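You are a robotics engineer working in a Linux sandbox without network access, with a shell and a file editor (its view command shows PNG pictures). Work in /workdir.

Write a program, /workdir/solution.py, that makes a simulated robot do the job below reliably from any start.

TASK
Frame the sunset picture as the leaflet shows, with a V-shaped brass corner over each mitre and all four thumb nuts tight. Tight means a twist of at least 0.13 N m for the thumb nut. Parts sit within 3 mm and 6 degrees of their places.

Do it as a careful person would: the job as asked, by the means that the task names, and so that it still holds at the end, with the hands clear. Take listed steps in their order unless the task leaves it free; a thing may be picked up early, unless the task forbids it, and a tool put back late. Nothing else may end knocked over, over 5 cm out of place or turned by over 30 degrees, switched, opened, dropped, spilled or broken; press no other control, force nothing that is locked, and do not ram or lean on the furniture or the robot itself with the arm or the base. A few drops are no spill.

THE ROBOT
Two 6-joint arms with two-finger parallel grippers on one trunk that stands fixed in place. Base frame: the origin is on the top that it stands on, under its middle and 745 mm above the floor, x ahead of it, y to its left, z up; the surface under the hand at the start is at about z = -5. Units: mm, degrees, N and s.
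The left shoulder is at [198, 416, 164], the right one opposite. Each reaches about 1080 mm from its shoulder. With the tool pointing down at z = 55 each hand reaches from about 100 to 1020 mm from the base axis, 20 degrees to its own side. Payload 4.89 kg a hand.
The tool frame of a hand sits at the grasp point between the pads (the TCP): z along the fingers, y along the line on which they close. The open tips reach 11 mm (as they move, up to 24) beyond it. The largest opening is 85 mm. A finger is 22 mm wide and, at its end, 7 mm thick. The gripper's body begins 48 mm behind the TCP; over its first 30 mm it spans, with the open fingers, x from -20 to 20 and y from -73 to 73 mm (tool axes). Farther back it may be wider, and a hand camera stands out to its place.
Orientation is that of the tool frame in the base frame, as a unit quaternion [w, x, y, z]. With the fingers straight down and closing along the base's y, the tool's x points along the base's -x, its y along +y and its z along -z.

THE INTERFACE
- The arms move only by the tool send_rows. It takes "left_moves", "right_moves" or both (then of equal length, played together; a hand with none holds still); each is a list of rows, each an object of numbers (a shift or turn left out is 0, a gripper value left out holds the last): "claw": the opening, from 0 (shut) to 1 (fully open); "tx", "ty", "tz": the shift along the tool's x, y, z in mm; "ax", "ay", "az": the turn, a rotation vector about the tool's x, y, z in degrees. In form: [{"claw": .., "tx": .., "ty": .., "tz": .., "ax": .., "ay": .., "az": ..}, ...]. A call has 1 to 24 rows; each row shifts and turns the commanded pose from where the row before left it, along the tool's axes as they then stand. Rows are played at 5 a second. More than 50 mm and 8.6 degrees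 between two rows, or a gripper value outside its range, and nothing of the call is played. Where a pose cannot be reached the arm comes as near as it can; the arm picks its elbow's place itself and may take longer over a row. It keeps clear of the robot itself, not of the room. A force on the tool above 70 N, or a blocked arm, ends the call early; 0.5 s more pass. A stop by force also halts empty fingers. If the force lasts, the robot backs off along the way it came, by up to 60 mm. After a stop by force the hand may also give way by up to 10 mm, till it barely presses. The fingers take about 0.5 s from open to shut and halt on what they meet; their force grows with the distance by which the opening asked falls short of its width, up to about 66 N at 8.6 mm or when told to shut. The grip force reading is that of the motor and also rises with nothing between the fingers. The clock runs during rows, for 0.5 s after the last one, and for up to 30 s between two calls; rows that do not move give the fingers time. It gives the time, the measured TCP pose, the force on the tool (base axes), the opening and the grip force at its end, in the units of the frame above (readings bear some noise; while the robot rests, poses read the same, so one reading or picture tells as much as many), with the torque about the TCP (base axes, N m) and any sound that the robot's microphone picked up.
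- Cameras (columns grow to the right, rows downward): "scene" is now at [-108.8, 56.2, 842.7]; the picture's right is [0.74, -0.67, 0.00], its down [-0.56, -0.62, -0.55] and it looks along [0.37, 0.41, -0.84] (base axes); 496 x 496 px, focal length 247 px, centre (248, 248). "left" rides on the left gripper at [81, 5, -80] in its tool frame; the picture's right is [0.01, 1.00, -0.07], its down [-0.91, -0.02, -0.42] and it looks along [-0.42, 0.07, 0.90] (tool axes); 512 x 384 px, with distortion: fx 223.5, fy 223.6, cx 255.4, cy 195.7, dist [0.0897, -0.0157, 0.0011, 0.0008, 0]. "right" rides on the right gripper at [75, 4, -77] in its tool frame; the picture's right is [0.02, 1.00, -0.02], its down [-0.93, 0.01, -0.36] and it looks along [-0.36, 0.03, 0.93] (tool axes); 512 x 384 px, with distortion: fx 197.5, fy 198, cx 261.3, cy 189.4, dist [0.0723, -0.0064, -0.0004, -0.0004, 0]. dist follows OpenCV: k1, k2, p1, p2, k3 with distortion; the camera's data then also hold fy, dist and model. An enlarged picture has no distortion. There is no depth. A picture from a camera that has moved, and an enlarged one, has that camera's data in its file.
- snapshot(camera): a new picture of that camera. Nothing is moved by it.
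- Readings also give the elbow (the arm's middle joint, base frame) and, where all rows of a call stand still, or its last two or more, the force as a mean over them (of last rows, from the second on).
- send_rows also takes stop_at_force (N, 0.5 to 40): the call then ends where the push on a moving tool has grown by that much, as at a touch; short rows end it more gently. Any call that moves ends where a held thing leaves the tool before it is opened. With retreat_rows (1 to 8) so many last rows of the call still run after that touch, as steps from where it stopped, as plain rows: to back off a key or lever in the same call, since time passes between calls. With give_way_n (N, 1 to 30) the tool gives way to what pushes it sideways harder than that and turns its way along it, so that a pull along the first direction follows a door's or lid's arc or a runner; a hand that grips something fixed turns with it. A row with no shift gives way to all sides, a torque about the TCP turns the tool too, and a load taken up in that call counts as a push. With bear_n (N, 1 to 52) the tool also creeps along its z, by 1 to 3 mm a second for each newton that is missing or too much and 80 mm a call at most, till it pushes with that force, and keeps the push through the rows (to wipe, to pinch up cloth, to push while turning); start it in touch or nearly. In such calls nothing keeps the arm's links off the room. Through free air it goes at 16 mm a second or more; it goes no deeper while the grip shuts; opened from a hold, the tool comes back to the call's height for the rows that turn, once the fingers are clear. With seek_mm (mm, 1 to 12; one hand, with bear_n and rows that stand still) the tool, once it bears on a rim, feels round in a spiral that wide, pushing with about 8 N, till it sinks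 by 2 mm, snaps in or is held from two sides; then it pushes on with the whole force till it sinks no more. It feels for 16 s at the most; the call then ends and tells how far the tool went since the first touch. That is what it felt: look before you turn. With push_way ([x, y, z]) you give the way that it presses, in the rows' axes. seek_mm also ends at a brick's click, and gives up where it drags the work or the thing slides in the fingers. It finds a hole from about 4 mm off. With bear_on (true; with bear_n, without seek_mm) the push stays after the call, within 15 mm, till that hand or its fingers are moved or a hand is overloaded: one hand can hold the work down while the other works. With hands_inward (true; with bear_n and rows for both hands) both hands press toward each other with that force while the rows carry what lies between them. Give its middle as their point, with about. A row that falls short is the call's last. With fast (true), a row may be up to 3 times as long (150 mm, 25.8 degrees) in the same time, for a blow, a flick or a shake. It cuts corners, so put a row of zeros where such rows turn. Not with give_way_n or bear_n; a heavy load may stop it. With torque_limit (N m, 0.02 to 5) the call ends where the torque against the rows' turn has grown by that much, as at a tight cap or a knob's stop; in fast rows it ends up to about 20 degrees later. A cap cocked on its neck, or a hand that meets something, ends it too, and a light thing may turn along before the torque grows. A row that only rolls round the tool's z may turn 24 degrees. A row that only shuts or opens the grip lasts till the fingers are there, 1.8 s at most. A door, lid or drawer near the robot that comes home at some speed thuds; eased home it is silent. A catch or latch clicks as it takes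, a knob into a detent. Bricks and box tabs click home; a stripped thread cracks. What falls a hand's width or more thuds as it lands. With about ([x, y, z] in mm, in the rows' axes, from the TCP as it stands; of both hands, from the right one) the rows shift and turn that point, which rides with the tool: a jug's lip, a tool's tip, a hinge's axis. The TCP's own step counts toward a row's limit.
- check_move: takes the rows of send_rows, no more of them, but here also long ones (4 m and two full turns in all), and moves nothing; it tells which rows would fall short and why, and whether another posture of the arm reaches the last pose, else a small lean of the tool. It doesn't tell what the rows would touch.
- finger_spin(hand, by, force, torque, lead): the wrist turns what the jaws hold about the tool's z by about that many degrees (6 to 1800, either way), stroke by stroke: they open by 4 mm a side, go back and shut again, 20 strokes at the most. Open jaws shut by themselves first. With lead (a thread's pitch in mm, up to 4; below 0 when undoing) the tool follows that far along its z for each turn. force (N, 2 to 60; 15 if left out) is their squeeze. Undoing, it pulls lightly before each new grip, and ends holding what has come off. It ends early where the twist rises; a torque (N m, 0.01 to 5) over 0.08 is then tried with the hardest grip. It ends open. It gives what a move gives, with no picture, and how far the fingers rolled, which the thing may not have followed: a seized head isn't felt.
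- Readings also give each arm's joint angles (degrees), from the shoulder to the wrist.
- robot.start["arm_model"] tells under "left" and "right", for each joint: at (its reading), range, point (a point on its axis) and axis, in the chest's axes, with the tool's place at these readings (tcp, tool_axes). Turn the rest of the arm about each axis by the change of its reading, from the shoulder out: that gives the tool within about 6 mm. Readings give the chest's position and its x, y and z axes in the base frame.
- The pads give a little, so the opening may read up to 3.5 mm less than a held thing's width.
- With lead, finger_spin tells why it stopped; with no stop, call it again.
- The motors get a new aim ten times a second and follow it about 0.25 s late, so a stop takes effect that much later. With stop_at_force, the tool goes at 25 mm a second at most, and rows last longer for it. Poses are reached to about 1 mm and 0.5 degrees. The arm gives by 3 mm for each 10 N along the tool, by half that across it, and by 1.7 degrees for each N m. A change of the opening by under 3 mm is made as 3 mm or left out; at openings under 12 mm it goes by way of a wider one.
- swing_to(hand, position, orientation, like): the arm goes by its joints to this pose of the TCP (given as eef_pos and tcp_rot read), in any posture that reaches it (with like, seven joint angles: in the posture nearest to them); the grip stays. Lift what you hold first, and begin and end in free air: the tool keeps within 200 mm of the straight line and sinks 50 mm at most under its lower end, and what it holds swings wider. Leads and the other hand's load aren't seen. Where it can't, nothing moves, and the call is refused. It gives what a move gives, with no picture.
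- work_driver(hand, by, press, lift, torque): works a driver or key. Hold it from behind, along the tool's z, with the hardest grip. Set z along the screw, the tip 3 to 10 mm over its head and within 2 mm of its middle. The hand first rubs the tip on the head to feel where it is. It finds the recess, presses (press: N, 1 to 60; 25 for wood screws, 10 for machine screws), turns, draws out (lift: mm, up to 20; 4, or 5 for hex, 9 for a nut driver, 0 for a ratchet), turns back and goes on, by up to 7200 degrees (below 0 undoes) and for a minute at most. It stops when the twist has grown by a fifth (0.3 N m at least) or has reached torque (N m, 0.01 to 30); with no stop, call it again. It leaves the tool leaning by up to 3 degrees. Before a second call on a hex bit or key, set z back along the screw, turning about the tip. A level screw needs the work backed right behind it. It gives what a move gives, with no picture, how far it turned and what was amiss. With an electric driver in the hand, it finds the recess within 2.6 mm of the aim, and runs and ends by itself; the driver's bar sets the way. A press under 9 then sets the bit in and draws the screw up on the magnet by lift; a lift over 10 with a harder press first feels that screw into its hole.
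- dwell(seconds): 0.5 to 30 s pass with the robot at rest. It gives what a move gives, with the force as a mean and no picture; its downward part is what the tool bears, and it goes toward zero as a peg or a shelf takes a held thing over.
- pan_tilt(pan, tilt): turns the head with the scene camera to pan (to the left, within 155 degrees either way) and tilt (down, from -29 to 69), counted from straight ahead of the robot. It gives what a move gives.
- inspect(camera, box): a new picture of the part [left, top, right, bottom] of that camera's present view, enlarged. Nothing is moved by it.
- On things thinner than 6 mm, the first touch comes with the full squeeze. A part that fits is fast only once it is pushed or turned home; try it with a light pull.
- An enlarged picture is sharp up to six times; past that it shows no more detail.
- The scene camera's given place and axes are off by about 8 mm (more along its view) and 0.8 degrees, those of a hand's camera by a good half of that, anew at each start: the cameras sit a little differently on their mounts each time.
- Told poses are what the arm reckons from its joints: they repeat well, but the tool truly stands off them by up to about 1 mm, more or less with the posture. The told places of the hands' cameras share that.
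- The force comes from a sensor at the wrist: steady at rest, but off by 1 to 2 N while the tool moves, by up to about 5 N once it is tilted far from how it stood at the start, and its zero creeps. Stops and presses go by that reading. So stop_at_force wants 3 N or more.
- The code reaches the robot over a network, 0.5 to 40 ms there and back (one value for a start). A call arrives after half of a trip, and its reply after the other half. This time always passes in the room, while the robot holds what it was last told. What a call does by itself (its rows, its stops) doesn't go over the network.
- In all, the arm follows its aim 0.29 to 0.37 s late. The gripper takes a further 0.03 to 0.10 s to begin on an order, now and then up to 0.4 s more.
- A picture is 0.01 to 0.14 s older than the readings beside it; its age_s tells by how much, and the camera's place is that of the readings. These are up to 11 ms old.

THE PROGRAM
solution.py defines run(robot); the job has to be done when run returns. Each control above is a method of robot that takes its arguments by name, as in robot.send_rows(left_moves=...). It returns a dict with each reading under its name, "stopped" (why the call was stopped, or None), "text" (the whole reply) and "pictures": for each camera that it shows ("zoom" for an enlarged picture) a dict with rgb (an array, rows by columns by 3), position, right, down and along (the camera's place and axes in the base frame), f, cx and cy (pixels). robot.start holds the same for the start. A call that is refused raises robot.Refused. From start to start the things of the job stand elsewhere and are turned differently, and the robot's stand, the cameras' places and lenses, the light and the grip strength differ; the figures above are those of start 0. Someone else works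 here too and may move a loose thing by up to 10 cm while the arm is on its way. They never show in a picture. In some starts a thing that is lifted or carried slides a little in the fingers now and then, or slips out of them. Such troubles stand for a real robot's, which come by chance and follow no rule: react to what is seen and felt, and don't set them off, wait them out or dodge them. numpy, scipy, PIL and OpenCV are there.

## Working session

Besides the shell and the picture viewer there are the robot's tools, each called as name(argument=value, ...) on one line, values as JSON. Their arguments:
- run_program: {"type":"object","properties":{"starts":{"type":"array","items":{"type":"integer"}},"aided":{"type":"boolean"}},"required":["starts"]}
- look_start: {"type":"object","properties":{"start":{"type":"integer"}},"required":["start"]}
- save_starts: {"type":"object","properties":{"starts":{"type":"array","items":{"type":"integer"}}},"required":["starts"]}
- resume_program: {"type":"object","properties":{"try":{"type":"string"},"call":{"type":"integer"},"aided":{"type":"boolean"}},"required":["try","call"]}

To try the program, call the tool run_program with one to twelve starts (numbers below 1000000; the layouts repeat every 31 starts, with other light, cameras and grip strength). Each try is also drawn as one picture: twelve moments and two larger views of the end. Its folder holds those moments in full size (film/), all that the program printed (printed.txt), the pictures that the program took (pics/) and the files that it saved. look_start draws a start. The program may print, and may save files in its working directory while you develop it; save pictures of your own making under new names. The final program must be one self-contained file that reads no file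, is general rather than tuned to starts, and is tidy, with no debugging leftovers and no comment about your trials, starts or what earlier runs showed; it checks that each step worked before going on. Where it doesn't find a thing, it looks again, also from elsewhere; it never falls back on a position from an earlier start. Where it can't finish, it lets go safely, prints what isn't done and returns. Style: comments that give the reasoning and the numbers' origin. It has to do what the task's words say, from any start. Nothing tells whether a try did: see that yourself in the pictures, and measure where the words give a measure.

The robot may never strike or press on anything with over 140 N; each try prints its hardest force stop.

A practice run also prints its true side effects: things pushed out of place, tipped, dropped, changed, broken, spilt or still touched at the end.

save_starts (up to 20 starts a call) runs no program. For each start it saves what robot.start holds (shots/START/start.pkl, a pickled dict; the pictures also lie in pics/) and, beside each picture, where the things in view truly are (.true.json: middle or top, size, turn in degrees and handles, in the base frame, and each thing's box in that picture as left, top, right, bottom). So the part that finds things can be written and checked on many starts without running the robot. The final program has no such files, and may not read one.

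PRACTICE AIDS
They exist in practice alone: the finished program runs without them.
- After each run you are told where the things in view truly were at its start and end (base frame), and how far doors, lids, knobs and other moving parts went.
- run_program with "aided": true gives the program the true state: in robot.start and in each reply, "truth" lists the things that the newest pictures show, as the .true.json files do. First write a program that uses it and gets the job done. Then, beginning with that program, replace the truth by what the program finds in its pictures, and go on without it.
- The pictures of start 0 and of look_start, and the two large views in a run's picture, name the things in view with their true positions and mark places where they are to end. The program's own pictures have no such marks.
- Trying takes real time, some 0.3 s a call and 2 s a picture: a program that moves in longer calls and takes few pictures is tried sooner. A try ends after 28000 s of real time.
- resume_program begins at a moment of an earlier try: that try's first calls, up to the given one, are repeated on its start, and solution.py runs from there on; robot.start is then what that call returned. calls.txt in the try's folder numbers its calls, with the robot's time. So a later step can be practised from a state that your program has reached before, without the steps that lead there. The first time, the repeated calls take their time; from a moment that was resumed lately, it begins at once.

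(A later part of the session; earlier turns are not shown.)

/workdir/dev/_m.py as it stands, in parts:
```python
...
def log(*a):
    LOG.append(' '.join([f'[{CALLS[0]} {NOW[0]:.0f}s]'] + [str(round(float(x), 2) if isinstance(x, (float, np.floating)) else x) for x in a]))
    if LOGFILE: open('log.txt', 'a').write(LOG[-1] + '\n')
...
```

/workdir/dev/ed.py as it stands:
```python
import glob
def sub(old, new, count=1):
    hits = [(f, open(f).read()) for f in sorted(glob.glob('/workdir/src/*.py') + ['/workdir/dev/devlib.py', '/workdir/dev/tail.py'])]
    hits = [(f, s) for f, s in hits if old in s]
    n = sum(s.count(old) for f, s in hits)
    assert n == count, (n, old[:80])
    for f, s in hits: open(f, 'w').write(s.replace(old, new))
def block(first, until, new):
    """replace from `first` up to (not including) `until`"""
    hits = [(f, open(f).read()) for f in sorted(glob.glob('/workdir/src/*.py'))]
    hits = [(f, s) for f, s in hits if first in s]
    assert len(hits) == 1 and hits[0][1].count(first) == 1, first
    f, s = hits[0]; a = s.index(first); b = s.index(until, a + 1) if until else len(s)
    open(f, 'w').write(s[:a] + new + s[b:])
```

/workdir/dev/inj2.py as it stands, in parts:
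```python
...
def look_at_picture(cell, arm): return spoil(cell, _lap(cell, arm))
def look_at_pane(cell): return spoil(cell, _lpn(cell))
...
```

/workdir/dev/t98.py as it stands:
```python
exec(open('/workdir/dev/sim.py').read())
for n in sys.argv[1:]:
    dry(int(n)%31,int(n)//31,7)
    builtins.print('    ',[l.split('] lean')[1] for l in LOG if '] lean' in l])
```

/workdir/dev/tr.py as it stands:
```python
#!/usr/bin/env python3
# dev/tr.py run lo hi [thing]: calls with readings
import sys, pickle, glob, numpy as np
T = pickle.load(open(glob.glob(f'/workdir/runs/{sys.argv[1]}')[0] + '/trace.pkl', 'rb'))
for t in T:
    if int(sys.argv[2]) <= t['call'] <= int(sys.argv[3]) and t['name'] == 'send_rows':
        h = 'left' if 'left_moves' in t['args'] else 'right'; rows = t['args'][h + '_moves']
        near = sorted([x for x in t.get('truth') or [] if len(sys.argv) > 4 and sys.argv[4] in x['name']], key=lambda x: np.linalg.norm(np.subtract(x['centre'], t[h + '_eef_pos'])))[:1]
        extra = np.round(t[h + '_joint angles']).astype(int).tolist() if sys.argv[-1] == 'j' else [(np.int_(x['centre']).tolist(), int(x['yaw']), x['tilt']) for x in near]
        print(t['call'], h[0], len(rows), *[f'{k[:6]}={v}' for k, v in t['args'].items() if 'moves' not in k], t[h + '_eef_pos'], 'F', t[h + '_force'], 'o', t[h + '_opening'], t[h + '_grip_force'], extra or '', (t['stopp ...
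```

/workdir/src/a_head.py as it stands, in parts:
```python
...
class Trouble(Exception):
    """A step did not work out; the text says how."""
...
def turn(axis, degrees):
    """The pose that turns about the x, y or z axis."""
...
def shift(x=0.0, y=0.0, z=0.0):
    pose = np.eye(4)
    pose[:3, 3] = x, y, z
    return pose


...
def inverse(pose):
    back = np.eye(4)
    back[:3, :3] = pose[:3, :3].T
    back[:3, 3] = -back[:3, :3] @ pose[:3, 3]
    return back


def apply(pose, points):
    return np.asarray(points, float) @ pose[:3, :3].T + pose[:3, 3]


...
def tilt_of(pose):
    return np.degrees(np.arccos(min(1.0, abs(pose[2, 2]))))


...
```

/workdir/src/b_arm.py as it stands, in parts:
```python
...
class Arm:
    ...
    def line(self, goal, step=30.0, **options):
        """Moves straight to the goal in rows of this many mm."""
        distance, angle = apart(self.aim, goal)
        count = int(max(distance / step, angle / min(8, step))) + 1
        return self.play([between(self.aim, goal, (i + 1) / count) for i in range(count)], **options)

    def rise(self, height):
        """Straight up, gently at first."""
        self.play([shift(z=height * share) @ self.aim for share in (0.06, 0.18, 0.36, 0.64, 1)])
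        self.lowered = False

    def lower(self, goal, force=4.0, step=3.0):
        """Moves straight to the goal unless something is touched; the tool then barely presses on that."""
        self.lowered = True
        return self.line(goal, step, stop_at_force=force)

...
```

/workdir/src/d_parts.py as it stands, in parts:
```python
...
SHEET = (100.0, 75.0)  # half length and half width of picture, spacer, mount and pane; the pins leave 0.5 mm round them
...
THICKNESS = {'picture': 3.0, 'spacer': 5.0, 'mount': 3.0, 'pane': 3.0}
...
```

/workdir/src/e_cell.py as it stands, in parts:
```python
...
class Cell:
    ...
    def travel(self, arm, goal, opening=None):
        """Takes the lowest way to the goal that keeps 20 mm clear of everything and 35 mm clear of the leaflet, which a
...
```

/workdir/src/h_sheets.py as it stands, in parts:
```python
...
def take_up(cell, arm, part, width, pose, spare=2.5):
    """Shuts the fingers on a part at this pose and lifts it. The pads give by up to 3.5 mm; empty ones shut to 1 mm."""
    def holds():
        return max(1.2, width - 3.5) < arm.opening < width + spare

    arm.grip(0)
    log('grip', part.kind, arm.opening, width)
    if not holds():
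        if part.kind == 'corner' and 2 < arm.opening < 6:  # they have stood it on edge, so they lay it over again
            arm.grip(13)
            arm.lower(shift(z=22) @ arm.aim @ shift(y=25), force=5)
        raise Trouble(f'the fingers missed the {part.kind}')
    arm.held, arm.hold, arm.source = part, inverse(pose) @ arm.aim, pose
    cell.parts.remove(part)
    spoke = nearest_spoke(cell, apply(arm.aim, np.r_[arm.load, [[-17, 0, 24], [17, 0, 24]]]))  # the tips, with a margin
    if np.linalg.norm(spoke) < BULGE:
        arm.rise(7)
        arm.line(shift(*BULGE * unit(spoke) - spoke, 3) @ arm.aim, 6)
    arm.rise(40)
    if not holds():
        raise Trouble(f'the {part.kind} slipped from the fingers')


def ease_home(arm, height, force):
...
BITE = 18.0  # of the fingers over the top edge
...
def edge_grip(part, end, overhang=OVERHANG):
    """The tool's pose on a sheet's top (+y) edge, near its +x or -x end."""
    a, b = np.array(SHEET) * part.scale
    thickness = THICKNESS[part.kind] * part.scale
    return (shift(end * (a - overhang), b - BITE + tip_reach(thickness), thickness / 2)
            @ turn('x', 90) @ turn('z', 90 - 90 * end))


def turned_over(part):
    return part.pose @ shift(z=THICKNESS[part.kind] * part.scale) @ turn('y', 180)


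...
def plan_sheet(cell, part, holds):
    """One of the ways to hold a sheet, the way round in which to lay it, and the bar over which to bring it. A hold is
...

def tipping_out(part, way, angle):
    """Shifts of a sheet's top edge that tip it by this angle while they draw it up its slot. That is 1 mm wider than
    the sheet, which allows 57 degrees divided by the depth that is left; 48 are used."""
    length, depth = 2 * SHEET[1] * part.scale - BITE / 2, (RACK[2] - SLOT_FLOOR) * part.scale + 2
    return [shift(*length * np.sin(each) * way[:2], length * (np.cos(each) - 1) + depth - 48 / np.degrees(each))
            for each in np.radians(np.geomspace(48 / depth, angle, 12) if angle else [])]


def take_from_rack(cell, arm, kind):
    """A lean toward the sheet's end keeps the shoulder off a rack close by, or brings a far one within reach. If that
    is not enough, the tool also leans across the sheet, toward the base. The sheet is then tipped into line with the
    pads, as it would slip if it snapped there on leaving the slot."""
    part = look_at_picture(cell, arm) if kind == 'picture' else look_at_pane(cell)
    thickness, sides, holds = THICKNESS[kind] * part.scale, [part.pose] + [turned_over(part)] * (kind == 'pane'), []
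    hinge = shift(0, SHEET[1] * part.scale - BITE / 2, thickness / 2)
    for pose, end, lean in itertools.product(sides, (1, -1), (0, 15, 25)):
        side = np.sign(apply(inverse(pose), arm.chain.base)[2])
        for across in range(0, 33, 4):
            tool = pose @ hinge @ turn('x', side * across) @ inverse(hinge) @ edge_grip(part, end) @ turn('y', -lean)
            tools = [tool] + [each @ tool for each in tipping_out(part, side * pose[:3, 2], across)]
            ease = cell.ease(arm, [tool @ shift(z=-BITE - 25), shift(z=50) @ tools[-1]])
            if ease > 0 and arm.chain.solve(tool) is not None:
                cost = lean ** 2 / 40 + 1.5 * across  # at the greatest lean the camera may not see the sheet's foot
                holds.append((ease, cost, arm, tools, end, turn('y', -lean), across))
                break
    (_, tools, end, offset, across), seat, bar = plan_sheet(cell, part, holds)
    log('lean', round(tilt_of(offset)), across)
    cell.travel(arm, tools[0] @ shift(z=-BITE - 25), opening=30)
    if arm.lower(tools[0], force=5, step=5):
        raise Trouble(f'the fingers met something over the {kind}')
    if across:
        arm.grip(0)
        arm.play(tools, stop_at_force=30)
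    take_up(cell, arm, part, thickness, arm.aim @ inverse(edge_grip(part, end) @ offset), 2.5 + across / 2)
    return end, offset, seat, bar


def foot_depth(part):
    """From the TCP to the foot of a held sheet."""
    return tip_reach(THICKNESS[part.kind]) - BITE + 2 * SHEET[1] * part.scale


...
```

run_program(starts=[446,477,12,43,74,511,338,3], aided=true)

```text
start 446: the program ran to its end; ended at 459 s after 195 calls; force stops 0; side effects: none; picture: runs/064_start446/film.png
truly, at the start (base frame, mm): frame back panel middle [546.0, 645.0, 18.0], turned -48.0 degrees; sunset picture middle [877.0, 918.0, 77.0], turned -38.0 degrees; black spacer middle [630.0, 898.0, 7.0], turned -121.0 degrees; cream window mount middle [772.0, 769.0, 5.0], turned -130.0 degrees; clear pane middle [893.0, 965.0, 77.0], turned -38.0 degrees; long frame rail middle [510.0, 469.0, 5.0], turned -48.0 degrees; short frame rail middle [475.0, 426.0, 5.0], turned -43.0 degrees; long frame rail middle [428.0, 389.0, 5.0], turned -39.0 degrees; short frame rail middle [408.0, 339.0, 5.0], turned -38.0 degrees; brass corner middle [368.0, 289.0, 7.0], turned -127.0 degrees; brass corner middle [422.0, 246.0, 7.0], turned 60.0 degrees; brass corner middle [474.0, 194.0, 7.0], turned -132.0 degrees; brass corner middle [529.0, 136.0, 7.0], turned -140.0 degrees; thumb nut middle [605.0, 450.0, 0.0], turned 9.0 degrees; thumb nut middle [609.0, 322.0, 0.0], turned -27.0 degrees; thumb nut middle [745.0, 518.0, 0.0], turned 60.0 degrees
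truly, at the end (base frame, mm): frame back panel middle [546.0, 645.0, 18.0], turned -48.0 degrees; black spacer middle [630.0, 898.0, 7.0], turned -121.0 degrees; cream window mount middle [772.0, 769.0, 5.0], turned -130.0 degrees; long frame rail middle [510.0, 469.0, 5.0], turned -48.0 degrees; short frame rail middle [475.0, 426.0, 5.0], turned -43.0 degrees; long frame rail middle [428.0, 389.0, 5.0], turned -39.0 degrees; short frame rail middle [408.0, 339.0, 5.0], turned -38.0 degrees; brass corner middle [368.0, 289.0, 7.0], turned -127.0 degrees; brass corner middle [422.0, 246.0, 7.0], turned 60.0 degrees; brass corner middle [474.0, 194.0, 7.0], turned -132.0 degrees; brass corner middle [529.0, 136.0, 7.0], turned -140.0 degrees; thumb nut middle [605.0, 450.0, 0.0], turned 9.0 degrees; thumb nut middle [745.0, 518.0, 0.0], turned 60.0 degrees
[72] Trouble with the picture: the left arm finds no clear way to [592. 673. 213.].
[73] There is no way back, so the part is set down here.
[90] Trouble with the picture: the left arm finds no clear way to [592. 673. 213.].
[91] There is no way back, so the part is set down here.
[124] Trouble with the picture: the left arm finds no clear way to [498. 616. 213.].
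[125] There is no way back, so the part is set down here.
[154] Trouble with the picture: the left arm finds no clear way to [498. 616. 213.].
[155] There is no way back, so the part is set down here.
[157] Trouble letting go: the left arm: a pose is out of reach.
[160] Trouble letting go: the left arm: a pose is out of reach.
[186] Trouble with the picture: the left arm finds no clear way to [498. 616. 213.].
[187] There is no way back, so the part is set down here.
[190] NOT DONE from step 2
end step 2 sim 459 real 598 cpu 143

start 477: the program ran to its end; ended at 446 s after 200 calls; force stops 0; side effects: none; picture: runs/064_start477/film.png
truly, at the start (base frame, mm): frame back panel middle [546.0, 645.0, 18.0], turned -48.0 degrees; sunset picture middle [877.0, 918.0, 77.0], turned -38.0 degrees; black spacer middle [630.0, 898.0, 7.0], turned -121.0 degrees; cream window mount middle [772.0, 769.0, 5.0], turned -130.0 degrees; clear pane middle [893.0, 965.0, 77.0], turned -38.0 degrees; long frame rail middle [510.0, 469.0, 5.0], turned -48.0 degrees; short frame rail middle [475.0, 426.0, 5.0], turned -43.0 degrees; long frame rail middle [428.0, 389.0, 5.0], turned -39.0 degrees; short frame rail middle [408.0, 339.0, 5.0], turned -38.0 degrees; brass corner middle [368.0, 289.0, 7.0], turned -127.0 degrees; brass corner middle [422.0, 246.0, 7.0], turned 60.0 degrees; brass corner middle [474.0, 194.0, 7.0], turned -132.0 degrees; brass corner middle [529.0, 136.0, 7.0], turned -140.0 degrees; thumb nut middle [605.0, 450.0, 0.0], turned 9.0 degrees; thumb nut middle [609.0, 322.0, 0.0], turned -27.0 degrees; thumb nut middle [745.0, 518.0, 0.0], turned 60.0 degrees
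truly, at the end (base frame, mm): frame back panel middle [546.0, 645.0, 18.0], turned -48.0 degrees; sunset picture middle [876.0, 919.0, 77.0], turned -38.0 degrees; black spacer middle [630.0, 898.0, 7.0], turned -121.0 degrees; cream window mount middle [772.0, 769.0, 5.0], turned -130.0 degrees; long frame rail middle [510.0, 469.0, 5.0], turned -48.0 degrees; short frame rail middle [475.0, 426.0, 5.0], turned -43.0 degrees; long frame rail middle [428.0, 389.0, 5.0], turned -39.0 degrees; short frame rail middle [408.0, 339.0, 5.0], turned -38.0 degrees; brass corner middle [368.0, 289.0, 7.0], turned -127.0 degrees; brass corner middle [422.0, 246.0, 7.0], turned 60.0 degrees; brass corner middle [474.0, 194.0, 7.0], turned -132.0 degrees; brass corner middle [529.0, 136.0, 7.0], turned -140.0 degrees; thumb nut middle [605.0, 450.0, 0.0], turned 9.0 degrees; thumb nut middle [745.0, 518.0, 0.0], turned 60.0 degrees; thumb nut middle [617.0, 243.0, 0.0], turned -168.0 degrees
[72] Trouble with the picture: the left arm finds no clear way to [591. 674. 213.].
[73] There is no way back, so the part is set down here.
[76] Trouble letting go: the left arm: a pose is out of reach.
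[79] Trouble letting go: the left arm: a pose is out of reach.
[93] Trouble with the picture: the left arm finds no clear way to [591. 674. 213.].
[94] There is no way back, so the part is set down here.
[124] Trouble with the picture: the left arm finds no clear way to [498. 617. 213.].
[125] There is no way back, so the part is set down here.
[128] Trouble letting go: the left arm: a pose is out of reach.
[131] Trouble letting go: the left arm: a pose is out of reach.
[157] Trouble with the picture: the left arm finds no clear way to [498. 617. 213.].
[158] There is no way back, so the part is set down here.
[161] Trouble letting go: the left arm: a pose is out of reach.
[164] Trouble letting go: the left arm: a pose is out of reach.
[190] Trouble with the picture: the left arm finds no clear way to [512. 602. 213.].
[191] There is no way back, so the part is set down here.
[194] NOT DONE from step 2
end step 2 sim 446 real 626 cpu 141

start 12: the program ran to its end; ended at 424 s after 191 calls; force stops 0; side effects: none; picture: runs/064_start12/film.png
truly, at the start (base frame, mm): frame back panel middle [546.0, 645.0, 18.0], turned -48.0 degrees; sunset picture middle [877.0, 918.0, 77.0], turned -38.0 degrees; black spacer middle [630.0, 898.0, 7.0], turned -121.0 degrees; cream window mount middle [772.0, 769.0, 5.0], turned -130.0 degrees; clear pane middle [893.0, 965.0, 77.0], turned -38.0 degrees; long frame rail middle [510.0, 469.0, 5.0], turned -48.0 degrees; short frame rail middle [475.0, 426.0, 5.0], turned -43.0 degrees; long frame rail middle [428.0, 389.0, 5.0], turned -39.0 degrees; short frame rail middle [408.0, 339.0, 5.0], turned -38.0 degrees; brass corner middle [368.0, 289.0, 7.0], turned -127.0 degrees; brass corner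 middle [422.0, 246.0, 7.0], turned 60.0 degrees; brass corner middle [474.0, 194.0, 7.0], turned -132.0 degrees; brass corner middle [529.0, 136.0, 7.0], turned -140.0 degrees; thumb nut middle [605.0, 450.0, 0.0], turned 9.0 degrees; thumb nut middle [609.0, 322.0, 0.0], turned -27.0 degrees; thumb nut middle [745.0, 518.0, 0.0], turned 60.0 degrees
truly, at the end (base frame, mm): frame back panel middle [546.0, 645.0, 18.0], turned -48.0 degrees; black spacer middle [630.0, 898.0, 7.0], turned -121.0 degrees; cream window mount middle [772.0, 769.0, 5.0], turned -130.0 degrees; long frame rail middle [510.0, 469.0, 5.0], turned -48.0 degrees; short frame rail middle [475.0, 426.0, 5.0], turned -43.0 degrees; long frame rail middle [428.0, 389.0, 5.0], turned -39.0 degrees; short frame rail middle [408.0, 339.0, 5.0], turned -38.0 degrees; brass corner middle [368.0, 289.0, 7.0], turned -127.0 degrees; brass corner middle [422.0, 246.0, 7.0], turned 60.0 degrees; brass corner middle [474.0, 194.0, 7.0], turned -132.0 degrees; brass corner middle [529.0, 136.0, 7.0], turned -140.0 degrees; thumb nut middle [605.0, 450.0, 0.0], turned 9.0 degrees; thumb nut middle [745.0, 518.0, 0.0], turned 60.0 degrees
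[70] Trouble with the picture: the left arm finds no clear way to [592. 674. 214.].
[71] There is no way back, so the part is set down here.
[87] Trouble with the picture: the left arm finds no clear way to [592. 674. 214.].
[88] There is no way back, so the part is set down here.
[116] Trouble with the picture: the left arm finds no clear way to [499. 617. 214.].
[117] There is no way back, so the part is set down here.
[138] Trouble with the picture: the picture cannot be brought to the panel.
[181] Trouble with the picture: the left arm finds no clear way to [499. 617. 214.].
[182] There is no way back, so the part is set down here.
[185] NOT DONE from step 2
end step 2 sim 424 real 644 cpu 162

start 43: the program ran to its end; ended at 458 s after 205 calls; force stops 0; side effects: none; picture: runs/064_start43/film.png
truly, at the start (base frame, mm): frame back panel middle [546.0, 645.0, 18.0], turned -48.0 degrees; sunset picture middle [877.0, 918.0, 77.0], turned -38.0 degrees; black spacer middle [630.0, 898.0, 7.0], turned -121.0 degrees; cream window mount middle [772.0, 769.0, 5.0], turned -130.0 degrees; clear pane middle [893.0, 965.0, 77.0], turned -38.0 degrees; long frame rail middle [510.0, 469.0, 5.0], turned -48.0 degrees; short frame rail middle [475.0, 426.0, 5.0], turned -43.0 degrees; long frame rail middle [428.0, 389.0, 5.0], turned -39.0 degrees; short frame rail middle [408.0, 339.0, 5.0], turned -38.0 degrees; brass corner middle [368.0, 289.0, 7.0], turned -127.0 degrees; brass corner middle [422.0, 246.0, 7.0], turned 60.0 degrees; brass corner middle [474.0, 194.0, 7.0], turned -132.0 degrees; brass corner middle [529.0, 136.0, 7.0], turned -140.0 degrees; thumb nut middle [605.0, 450.0, 0.0], turned 9.0 degrees; thumb nut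 middle [609.0, 322.0, 0.0], turned -27.0 degrees; thumb nut middle [745.0, 518.0, 0.0], turned 60.0 degrees
truly, at the end (base frame, mm): frame back panel middle [546.0, 645.0, 18.0], turned -48.0 degrees; black spacer middle [630.0, 898.0, 7.0], turned -121.0 degrees; cream window mount middle [772.0, 769.0, 5.0], turned -130.0 degrees; long frame rail middle [510.0, 469.0, 5.0], turned -48.0 degrees; short frame rail middle [475.0, 426.0, 5.0], turned -43.0 degrees; long frame rail middle [428.0, 389.0, 5.0], turned -39.0 degrees; short frame rail middle [408.0, 339.0, 5.0], turned -38.0 degrees; brass corner middle [368.0, 289.0, 7.0], turned -127.0 degrees; brass corner middle [422.0, 246.0, 7.0], turned 60.0 degrees; brass corner middle [474.0, 194.0, 7.0], turned -132.0 degrees; brass corner middle [529.0, 136.0, 7.0], turned -140.0 degrees; thumb nut middle [605.0, 450.0, 0.0], turned 9.0 degrees; thumb nut middle [745.0, 518.0, 0.0], turned 60.0 degrees
[70] Trouble with the picture: the left arm finds no clear way to [499. 616. 213.].
[71] There is no way back, so the part is set down here.
[74] Trouble letting go: the left arm: a pose is out of reach.
[77] Trouble letting go: the left arm: a pose is out of reach.
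[91] Trouble with the picture: the left arm finds no clear way to [499. 616. 213.].
[92] There is no way back, so the part is set down here.
[95] Trouble letting go: the left arm: a pose is out of reach.
[98] Trouble letting go: the left arm: a pose is out of reach.
[123] Trouble with the picture: the left arm finds no clear way to [499. 616. 213.].
[124] There is no way back, so the part is set down here.
[127] Trouble letting go: the left arm: a pose is out of reach.
[130] Trouble letting go: the left arm: a pose is out of reach.
[149] Trouble with the picture: the picture cannot be brought to the panel.
[194] Trouble with the picture: the left arm finds no clear way to [512. 601. 213.].
[195] There is no way back, so the part is set down here.
[198] Trouble letting go: the left arm: a pose is out of reach.
[201] Trouble letting go: the left arm: a pose is out of reach.
[201] NOT DONE from step 2
end step 2 sim 458 real 661 cpu 163

start 74: the program ran to its end; ended at 426 s after 186 calls; force stops 0; side effects: none; picture: runs/064_start74/film.png
truly, at the start (base frame, mm): frame back panel middle [546.0, 645.0, 18.0], turned -48.0 degrees; sunset picture middle [877.0, 918.0, 77.0], turned -38.0 degrees; black spacer middle [630.0, 898.0, 7.0], turned -121.0 degrees; cream window mount middle [772.0, 769.0, 5.0], turned -130.0 degrees; long frame rail middle [510.0, 469.0, 5.0], turned -48.0 degrees; short frame rail middle [475.0, 426.0, 5.0], turned -43.0 degrees; long frame rail middle [428.0, 389.0, 5.0], turned -39.0 degrees; short frame rail middle [408.0, 339.0, 5.0], turned -38.0 degrees; brass corner middle [368.0, 289.0, 7.0], turned -127.0 degrees; brass corner middle [422.0, 246.0, 7.0], turned 60.0 degrees; brass corner middle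 [474.0, 194.0, 7.0], turned -132.0 degrees; brass corner middle [529.0, 136.0, 7.0], turned -140.0 degrees; thumb nut middle [605.0, 450.0, 0.0], turned 9.0 degrees; thumb nut middle [609.0, 322.0, 0.0], turned -27.0 degrees; thumb nut middle [745.0, 518.0, 0.0], turned 60.0 degrees; thumb nut middle [617.0, 243.0, 0.0], turned -168.0 degrees
truly, at the end (base frame, mm): frame back panel middle [546.0, 645.0, 18.0], turned -48.0 degrees; sunset picture middle [875.0, 918.0, 77.0], turned -38.0 degrees; black spacer middle [630.0, 898.0, 7.0], turned -121.0 degrees; cream window mount middle [772.0, 769.0, 5.0], turned -130.0 degrees; long frame rail middle [510.0, 469.0, 5.0], turned -48.0 degrees; short frame rail middle [475.0, 426.0, 5.0], turned -43.0 degrees; long frame rail middle [428.0, 389.0, 5.0], turned -39.0 degrees; short frame rail middle [408.0, 339.0, 5.0], turned -38.0 degrees; brass corner middle [368.0, 289.0, 7.0], turned -127.0 degrees; brass corner middle [422.0, 246.0, 7.0], turned 60.0 degrees; brass corner middle [474.0, 194.0, 7.0], turned -132.0 degrees; brass corner middle [529.0, 136.0, 7.0], turned -140.0 degrees; thumb nut middle [605.0, 450.0, 0.0], turned 9.0 degrees; thumb nut middle [609.0, 322.0, 0.0], turned -27.0 degrees; thumb nut middle [745.0, 518.0, 0.0], turned 60.0 degrees
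[71] Trouble with the picture: the left arm finds no clear way to [592. 673. 213.].
[72] There is no way back, so the part is set down here.
[75] Trouble letting go: the left arm: a pose is out of reach.
[78] Trouble letting go: the left arm: a pose is out of reach.
[91] Trouble with the picture: the left arm finds no clear way to [592. 673. 213.].
[92] There is no way back, so the part is set down here.
[123] Trouble with the picture: the left arm finds no clear way to [499. 616. 213.].
[124] There is no way back, so the part is set down here.
[150] Trouble with the picture: the left arm finds no clear way to [499. 616. 213.].
[151] There is no way back, so the part is set down here.
[177] Trouble with the picture: the left arm finds no clear way to [513. 601. 213.].
[178] There is no way back, so the part is set down here.
[181] NOT DONE from step 2
end step 2 sim 426 real 608 cpu 140

start 511: the program ran to its end; ended at 897 s after 484 calls; force stops 0; side effects: none; picture: runs/064_start511/film.png
truly, at the start (base frame, mm): frame back panel middle [317.0, 144.0, 13.0], turned -10.0 degrees; sunset picture middle [391.0, 504.0, 66.0], turned -6.0 degrees; black spacer middle [282.0, 388.0, 2.0], turned -96.0 degrees; cream window mount middle [460.0, 370.0, 3.0], turned -102.0 degrees; long frame rail middle [553.0, -280.0, 0.0], turned 7.0 degrees; short frame rail middle [225.0, -162.0, 0.0], turned -4.0 degrees; long frame rail middle [330.0, -205.0, 0.0], turned -171.0 degrees; short frame rail middle [202.0, -6.0, 0.0], turned 6.0 degrees; brass corner middle [282.0, -330.0, 3.0], turned -95.0 degrees; brass corner middle [364.0, -345.0, 3.0], turned -118.0 degrees; brass corner middle [451.0, -358.0, 3.0], turned -93.0 degrees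; brass corner middle [534.0, -363.0, 3.0], turned 108.0 degrees; thumb nut middle [469.0, 215.0, -4.0], turned -119.0 degrees; thumb nut middle [474.0, 25.0, -4.0], turned -13.0 degrees; thumb nut middle [387.0, -55.0, -4.0], turned -34.0 degrees; thumb nut middle [486.0, -10.0, -4.0], turned 125.0 degrees
truly, at the end (base frame, mm): frame back panel middle [318.0, 147.0, 13.0], turned -8.0 degrees; sunset picture middle [318.0, 146.0, 4.0], turned 172.0 degrees; black spacer middle [318.0, 146.0, 8.0], turned 172.0 degrees; cream window mount middle [318.0, 146.0, 11.0], turned -8.0 degrees; clear pane middle [318.0, 147.0, 14.0], turned 172.0 degrees; long frame rail middle [553.0, -280.0, 0.0], turned 7.0 degrees; short frame rail middle [225.0, -162.0, 0.0], turned -4.0 degrees; long frame rail middle [330.0, -205.0, 0.0], turned -171.0 degrees; short frame rail middle [202.0, -6.0, 0.0], turned 6.0 degrees; brass corner middle [282.0, -330.0, 3.0], turned -95.0 degrees; brass corner middle [364.0, -345.0, 3.0], turned -118.0 degrees; brass corner middle [451.0, -358.0, 3.0], turned -93.0 degrees; brass corner middle [534.0, -363.0, 3.0], turned 108.0 degrees; thumb nut middle [469.0, 215.0, -4.0], turned -119.0 degrees; thumb nut middle [474.0, 25.0, -4.0], turned -13.0 degrees; thumb nut middle [387.0, -55.0, -4.0], turned -34.0 degrees
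[193] Trouble with the picture: the picture does not go in between the pins.
end step 6 sim 897 real 1152 cpu 89

start 338: the program ran to its end; ended at 1580 s after 802 calls; force stops 0; side effects: none; picture: runs/064_start338/film.png
truly, at the start (base frame, mm): frame back panel middle [272.0, 236.0, 20.0], turned -11.0 degrees; sunset picture middle [382.0, 646.0, 75.0], turned -6.0 degrees; black spacer middle [344.0, 482.0, 11.0], turned -98.0 degrees; cream window mount middle [531.0, 514.0, 10.0], turned -96.0 degrees; clear pane middle [386.0, 690.0, 75.0], turned -6.0 degrees; long frame rail middle [349.0, -42.0, 7.0], turned -5.0 degrees; short frame rail middle [300.0, 87.0, 7.0], turned -13.0 degrees; long frame rail middle [352.0, 11.0, 7.0], turned -2.0 degrees; short frame rail middle [246.0, -115.0, 7.0], turned -6.0 degrees; brass corner middle [115.0, -226.0, 10.0], turned 106.0 degrees; brass corner middle [191.0, -215.0, 10.0], turned -98.0 degrees; brass corner middle [274.0, -198.0, 10.0], turned 95.0 degrees; brass corner middle [357.0, -181.0, 10.0], turned 93.0 degrees; thumb nut middle [377.0, 362.0, 3.0], turned 133.0 degrees; thumb nut middle [492.0, -23.0, 3.0], turned 60.0 degrees; thumb nut middle [438.0, 184.0, 3.0], turned -124.0 degrees
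truly, at the end (base frame, mm): frame back panel middle [283.0, 245.0, 20.0], turned -14.0 degrees; sunset picture middle [283.0, 245.0, 11.0], turned 166.0 degrees; cream window mount middle [283.0, 245.0, 18.0], turned 166.0 degrees; clear pane middle [283.0, 245.0, 21.0], turned 166.0 degrees; long frame rail middle [349.0, -42.0, 7.0], turned -5.0 degrees; short frame rail middle [300.0, 87.0, 7.0], turned -13.0 degrees; long frame rail middle [352.0, 11.0, 7.0], turned -2.0 degrees; short frame rail middle [246.0, -115.0, 7.0], turned -6.0 degrees; brass corner middle [115.0, -226.0, 10.0], turned 106.0 degrees; brass corner middle [191.0, -215.0, 10.0], turned -98.0 degrees; brass corner middle [274.0, -198.0, 10.0], turned 95.0 degrees; brass corner middle [357.0, -181.0, 10.0], turned 93.0 degrees; thumb nut middle [377.0, 362.0, 3.0], turned 133.0 degrees; thumb nut middle [438.0, 184.0, 3.0], turned -124.0 degrees; thumb nut middle [498.0, 200.0, 3.0], turned -132.0 degrees
[262] Trouble with the picture: the picture does not lie flat on the panel.
[281] Trouble with the picture: the left arm finds no clear way to [287. 284. 207.].
[284] There is no way back, so the part is set down here.
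[448] Trouble with the picture: the picture does not lie flat on the panel.
[563] Trouble with the picture: the picture does not go in between the pins.
end step 6 sim 1580 real 1889 cpu 195

start 3: the program ran to its end; ended at 737 s after 387 calls; force stops 0; side effects: none; picture: runs/064_start3/film.png
truly, at the start (base frame, mm): frame back panel middle [268.0, 107.0, 18.0], turned -90.0 degrees; black spacer middle [307.0, 415.0, 6.0], turned -79.0 degrees; cream window mount middle [497.0, 419.0, 7.0], turned -95.0 degrees; long frame rail middle [350.0, -46.0, 5.0], turned 3.0 degrees; short frame rail middle [334.0, -182.0, 5.0], turned -6.0 degrees; long frame rail middle [360.0, -96.0, 5.0], turned 1.0 degrees; short frame rail middle [113.0, -76.0, 5.0], turned -85.0 degrees; brass corner middle [190.0, -298.0, 9.0], turned -82.0 degrees; brass corner middle [269.0, -297.0, 9.0], turned -74.0 degrees; brass corner middle [352.0, -296.0, 9.0], turned -77.0 degrees; brass corner middle [445.0, -297.0, 9.0], turned -90.0 degrees; thumb nut middle [471.0, 67.0, 1.0], turned 93.0 degrees; thumb nut middle [392.0, 195.0, 1.0], turned -40.0 degrees; thumb nut middle [397.0, 57.0, 1.0], turned -128.0 degrees; framing leaflet middle [619.0, 74.0, 121.0], turned -88.0 degrees; corner rest middle [316.0, -299.0, 1.0], turned -90.0 degrees
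truly, at the end (base frame, mm): frame back panel middle [262.0, 104.0, 18.0], turned -93.0 degrees; sunset picture middle [262.0, 103.0, 9.0], turned -93.0 degrees; black spacer middle [262.0, 104.0, 13.0], turned -93.0 degrees; cream window mount middle [262.0, 103.0, 16.0], turned -93.0 degrees; clear pane middle [262.0, 104.0, 19.0], turned -93.0 degrees; long frame rail middle [350.0, -46.0, 5.0], turned 3.0 degrees; short frame rail middle [334.0, -182.0, 5.0], turned -6.0 degrees; long frame rail middle [360.0, -96.0, 5.0], turned 1.0 degrees; short frame rail middle [113.0, -76.0, 5.0], turned -85.0 degrees; brass corner middle [190.0, -298.0, 9.0], turned -82.0 degrees; brass corner middle [269.0, -297.0, 9.0], turned -74.0 degrees; brass corner middle [352.0, -296.0, 9.0], turned -77.0 degrees; brass corner middle [445.0, -297.0, 9.0], turned -90.0 degrees; thumb nut middle [471.0, 67.0, 1.0], turned 93.0 degrees; thumb nut middle [392.0, 195.0, 1.0], turned -40.0 degrees; thumb nut middle [397.0, 57.0, 1.0], turned -128.0 degrees
[153] Trouble with the picture: the left arm: stopped in row 6 (left hand): the held thing left the tool; the commanded pose is now the measured one.
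[191] Trouble with the picture: the left arm: stopped in row 5 (left hand): the held thing left the tool; the commanded pose is now the measured one.
end step 6 sim 737 real 948 cpu 119
```

```bash
cd /workdir; python3 dev/tr.py 064_start446 67 76 picture | cut -c1-170; for s in 511 338 3; do echo "== $s"; grep -v "seen\|leaflet\|panel \[\|panels\|calib\|refit\|plans\|printed\|band\|lean" runs/064_start$s/log.txt | awk '/STEP 2/,/STEP 3/' | cut -c1-90 | head -34; done
```

```text
67 l 24 [825.1, 943.7, 199.9] F [-0.7, -0.2, 1.0] o 30.5 0.0 [([877, 918, 77], -38, 90)] 
68 l 9 stop_a=5 [838.7, 942.9, 160.1] F [0.0, -0.6, 1.3] o 30.5 0.1 [([877, 918, 77], -38, 90)] 
69 l 1 [837.5, 941.2, 160.4] F [-2.6, -3.0, 2.2] o 5.6 47.6 [([877, 916, 77], -38, 91)] 
70 l 13 stop_a=30 [836.3, 940.3, 160.6] F [4.5, 3.8, -1.2] o 5.6 47.1 [([876, 916, 77], -38, 92)] row 7: the force on the tool changed by as mu
71 l 1 [836.3, 940.3, 160.6] F [3.6, 2.9, -0.9] o 5.6 46.7 [([876, 916, 77], -38, 92)] 
72 l 5 [842.2, 934.8, 166.9] F [26.7, 2.0, -51.2] o 5.3 46.7 [([879, 913, 80], -38, 92)] 
73 l 2 [841.4, 934.7, 169.7] F [22.8, -0.6, -47.1] o 4.8 46.4 [([878, 914, 83], -38, 92)] 
74 l 5 stop_a=4.0 [839.4, 935.8, 170.3] F [4.3, 3.8, -1.0] o 4.8 45.9 [([876, 914, 84], -38, 93)] row 5: the force on the tool changed by as mu
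75 l 1 [839.1, 936.0, 170.0] F [-0.6, -0.1, 0.7] o 14.8 0.0 [([876, 919, 77], -38, 90)] 
76 l 5 [839.4, 934.9, 220.8] F [-0.4, -0.2, 0.5] o 14.8 0.1 [([876, 919, 77], -38, 90)] 
== 511
[91 175s] STEP 2 the picture
[100 195s] picture [392.6 505.1  65.6  -6.6  90. ] 0.57
[100 195s] refined [392.6 504.6  65.6  -6.8  90. ]
[100 195s] SPOILT 27
[103 206s] grip picture 2.7 2.8
[109 216s] peaks [] [] 1.68 55.23
[109 216s] peaks [31.75] [55.23] 1.68 55.23
[109 216s] MISPLACED
[113 222s] foot short 21.73
[117 232s] square 2.07 1.17 [ 1.4 -0.1  0.4] 0
[125 239s] peaks [] [] 1.71 52.28
[125 239s] peaks [29.25] [52.28] 1.71 52.28
[125 239s] MISPLACED
[128 246s] foot short -2.53
[132 256s] square 1.07 0.97 [0.9 0.6 3.3] 0
[140 264s] peaks [] [] 1.64 54.83
[140 264s] peaks [28.75] [54.83] 1.64 54.83
[140 264s] MISPLACED
[144 272s] foot short -2.69
[148 282s] square 0 0.07 [0.5 0.6 0.6] 0
[156 289s] peaks [] [] 1.61 53.79
[156 289s] peaks [29.] [53.79] 1.61 53.79
[156 289s] MISPLACED
[159 297s] foot short -3.41
[161 301s] caught
[163 306s] grip picture 2.7 2.8
[168 317s] square 0 -0.13 [1.4 0.2 0.4] 0
[176 324s] peaks [] [] 1.63 54.24
[176 324s] peaks [30.25] [54.24] 1.63 54.24
[176 324s] MISPLACED
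[180 333s] foot short -3.22
[182 337s] caught
[184 342s] grip picture 2.7 2.8
[189 353s] square 0 -0.33 [1.1 0.2 0.3] 0
== 338
[91 178s] STEP 2 the picture
[101 201s] picture [381.1 647.7  75.6  -6.4  90. ] 0.67
[101 201s] refined [382.1 647.5  75.6  -6.6  90. ]
[101 201s] SPOILT 27
[104 208s] grip picture 2.9 2.92
[110 217s] peaks [] [] 1.52 69.85
[110 217s] peaks [30.75] [69.85] 1.52 69.85
[110 217s] MISPLACED
[114 224s] foot short 20.85
[118 234s] square 0.44 0.44 [ 0.3 -0.2  0.5] 0
[126 241s] peaks [] [] 1.3 64.43
[126 241s] peaks [31.5] [64.43] 1.3 64.43
[126 241s] MISPLACED
[129 248s] foot short -2.1
[131 253s] caught
[133 258s] grip picture 2.9 2.92
[138 269s] square 1.54 1.44 [1.8 0.  2.7] 0
[146 276s] peaks [] [] 1.39 62.64
[146 276s] peaks [30.] [62.64] 1.39 62.64
[146 276s] MISPLACED
[149 283s] foot short -2.72
[153 294s] square 0.14 0.44 [0.8 0.  0.2] 0
[161 301s] peaks [] [] 1.39 65.47
[161 301s] peaks [30.5] [65.47] 1.39 65.47
[161 301s] MISPLACED
[165 309s] foot short -2.44
[167 314s] caught
[169 318s] grip picture 2.9 2.92
[174 330s] square 0.24 0.24 [ 0.9  0.3 -0.7] 0
[182 337s] peaks [] [] 1.41 3.03
[182 337s] peaks [] [] 1.41 3.03
[182 337s] MISPLACED
[185 344s] foot short -2.07
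[192 360s] touch 12.58 0
== 3
[90 177s] STEP 2 the picture
[98 194s] picture [ 293.3  547.1   72.8 -177.6   90. ] 0.64
[98 194s] refined [ 293.3  546.1   72.8 -177.8   90. ]
[98 194s] SPOILT -27
[101 205s] grip picture 2.8 2.89
[106 211s] peaks [] [] 1.88 5.06
[106 211s] peaks [] [] 1.88 5.06
[109 218s] square 0.37 0.37 [-0.1  0.1  0.4] 20
[117 226s] peaks [64.75] [27.17] 2.63 86.21
[117 226s] MISPLACED
[122 236s] foot short -2.82
[126 245s] square 0.07 0.07 [-0.3  0.2  0.1] 0
[134 252s] peaks [64.] [31.5] 2.51 83.45
[134 252s] MISPLACED
[140 263s] foot short -3.04
[144 273s] square 0.27 0.27 [-0.6  0.   0.1] 0
[152 280s] peaks [64.] [25.69] 2.33 82.64
[152 280s] MISPLACED
[153 282s]    TEXT stopped in row 6 (left hand): the held thing left the tool; the command
[153 282s] Trouble with the picture: the left arm: stopped in row 6 (left hand): the held 
[160 289s] fallen picture [300.1  94.9  29.   91.2  12.4] 0.72
[166 305s] fallen picture [300.2  94.9  28.6  91.2  12.2] 0.77
[168 330s] scoop left 1 20 58.35 18.0
[170 336s] grip picture 2.8 2.89
[175 341s] peaks [57.25] [33.12] 2.3 94.93
[175 341s] MISPLACED
[178 348s] foot short -0.5
[180 352s] caught
[182 357s] grip picture 2.8 2.89
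[187 368s] square 2.97 3.07 [-0.7  5.5 10.7] 0
[191 373s]    TEXT stopped in row 5 (left hand): the held thing left the tool; the command
[191 373s] Trouble with the picture: the left arm: stopped in row 5 (left hand): the held 
[200 385s] fallen picture [273.4  95.3  31.7  85.5  12.1] 0.72
[207 405s] fallen picture [273.5  95.4  31.7  85.5  12.2] 0.79
```

```bash
cd /workdir && cat > /tmp/e5.py <<'EOF'
exec(open('/workdir/dev/ed.py').read())
block('def tipping_out(', 'def foot_depth', '''def take_from_rack(cell, arm, kind):
    """A lean toward the sheet's end keeps the shoulder off a rack close by, or brings a far one within reach. If that
    is not enough, the tool also leans across the sheet, which swings into line with the pads as it leaves the slot.
    Till then their twist draws the hand 2 mm toward the base, which could jam the sheet, so it aims that far beyond."""
    part = look_at_picture(cell, arm) if kind == 'picture' else look_at_pane(cell)
    thickness, sides, holds = THICKNESS[kind] * part.scale, [part.pose] + [turned_over(part)] * (kind == 'pane'), []
    hinge = shift(0, SHEET[1] * part.scale - BITE / 2, thickness / 2)
    for pose, end, lean in itertools.product(sides, (1, -1), (0, 15, 25)):
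        side = np.sign(apply(inverse(pose), arm.chain.base)[2])
        for across in range(0, 33, 2):
            held = pose @ shift(z=-side * min(across / 4, 2)) @ hinge @ turn('x', side * across) @ inverse(hinge)
            tool = held @ edge_grip(part, end) @ turn('y', -lean)
            ease = cell.ease(arm, [shift(z=BITE + 25) @ tool])
            if ease > 0:
                cost = lean ** 2 / 40 + 1.5 * across  # at the greatest lean the camera may not see the sheet's foot
                holds.append((ease, cost, arm, held, end, turn('y', -lean), across))
                break
    (_, held, end, offset, across), seat, bar = plan_sheet(cell, part, holds)
    log('lean', round(tilt_of(offset)), across)
    tool = held @ edge_grip(part, end) @ offset
    cell.travel(arm, tool @ shift(z=-BITE - 25), opening=30)
    if arm.lower(tool, force=5, step=5):
        raise Trouble(f'the fingers met something over the {kind}')
    take_up(cell, arm, part, thickness, held, 2.5 + across / 2)
    arm.line(shift(*25 * held[:3, 1]) @ arm.aim, 10)
    return end, offset, seat, bar


''')
sub('''    arm.rise(40)
    if not holds():
''','''    arm.rise(40)
    if np.linalg.norm(arm.force) > 25:
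        raise Trouble(f'the {part.kind} is stuck')
    if not holds():
''')
EOF
python3 /tmp/e5.py; python3 dev/t98.py 12 74 22 2>&1 | cut -c1-200; grep -A14 "^\[262" runs/064_start338/log.txt | cut -c1-140;  python3 dev/tr.py 064_start338 276 287 picture | cut -c1-170
```

```text
12 5s 169 leaflet=104@0.5 sheet=191@4 arm=166@end ll ['-13', '-30']    
     [' 15 16', ' 15 26']
12 6s 166 leaflet=104@0.5 sheet=151@4 arm=166@end ll ['-38', '-22']   ['2l'] 
     [' 0 28', ' 15 14']
22 6s 227 leaflet=84@4 sheet=25@2 arm=71@0.70 ll1 ['11', '16']    
     [' 0 0', ' 0 0']
[262 499s] Trouble with the picture: the picture does not lie flat on the panel.
[269 505s] fallen picture [291.3 233.8  24.6 168.    8.3] 0.7
[275 519s] fallen picture [291.3 233.8  24.1 168.    8.3] 0.75
[275 519s] plans [(7, 1, (28, np.float64(18.0)), -1), (5, 1, (28, np.float64(18.0)), 1), (4, 1, (38, np.float64(18.0)), -1)] 13
[277 543s] scoop left 1 28 61.99 18.0
[280 552s] grip picture 2.9 2.92
[281 553s] Trouble with the picture: the left arm finds no clear way to [287. 284. 207.].
[284 562s] There is no way back, so the part is set down here.
[293 577s] fallen picture [301.9 224.4  27.8 157.4   8.6] 0.66
[299 595s] fallen picture [302.3 224.3  27.5 157.4   8.5] 0.74
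[299 595s] plans [(-1, -1, (38, np.float64(16.0)), 1), (-3, -1, (50, np.float64(14.0)), 1), (-3, -1, (20, np.float64(16.0)), 1)] 8
[304 633s] scoop right -1 50 43.59 14.0
[308 646s] grip picture 2.9 2.92
[312 653s] panel [ 1.04  2.3  -0.05] 0.19
[316 665s] panel [-4.45  7.51 -4.19] 0.99
276 l 18 [334.7, 314.2, 92.0] F [-1.8, -0.6, 1.8] o 50.4 0.0 [([291, 234, 25], 168, 8)] 
277 l 14 stop_a=3 [334.8, 314.7, 51.6] F [-1.9, -0.5, 2.2] o 50.4 0.1 [([291, 234, 25], 168, 8)] 
278 l 24 stop_a=15 [323.2, 283.8, 86.6] F [-1.8, 0.0, 0.4] o 50.4 0.1 [([287, 230, 41], 168, 18)] 
279 l 5 stop_a=15 [320.9, 281.3, 98.6] F [-1.9, -0.3, 0.6] o 50.4 0.5 [([286, 229, 47], 168, 23)] 
280 l 1 [320.1, 281.1, 98.0] F [-1.9, -0.1, 1.4] o 2.9 70.9 [([281, 221, 57], 165, 29)] 
281 l 5 [322.3, 281.1, 138.3] F [1.8, -0.8, -17.3] o 4.8 72.9 [([287, 222, 93], 163, 33)] 
282 l 2 [322.4, 281.1, 139.1] F [2.2, -2.0, -15.1] o 5.1 73.4 [([287, 221, 94], 163, 33)] 
283 l 5 [325.2, 280.5, 143.7] F [20.6, -10.5, -6.3] o 6.5 74.6 [([289, 220, 99], 163, 33)] 
284 l 3 [322.1, 281.7, 146.7] F [16.8, -6.0, -4.6] o 6.1 73.8 [([287, 222, 101], 162, 34)] 
285 l 19 stop_a=4.0 [322.4, 284.4, 131.0] F [-0.2, 0.3, -7.6] o 3.2 70.7 [([286, 225, 87], 164, 32)] row 8: the force on the tool changed by as mu
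286 l 1 [322.2, 284.4, 130.8] F [-1.5, 0.0, 1.2] o 12.7 0.4 [([289, 227, 75], 164, 39)] 
287 l 5 [323.3, 283.3, 179.8] F [-1.8, 0.5, 1.3] o 12.7 0.0 [([302, 224, 28], 158, 9)] 
```

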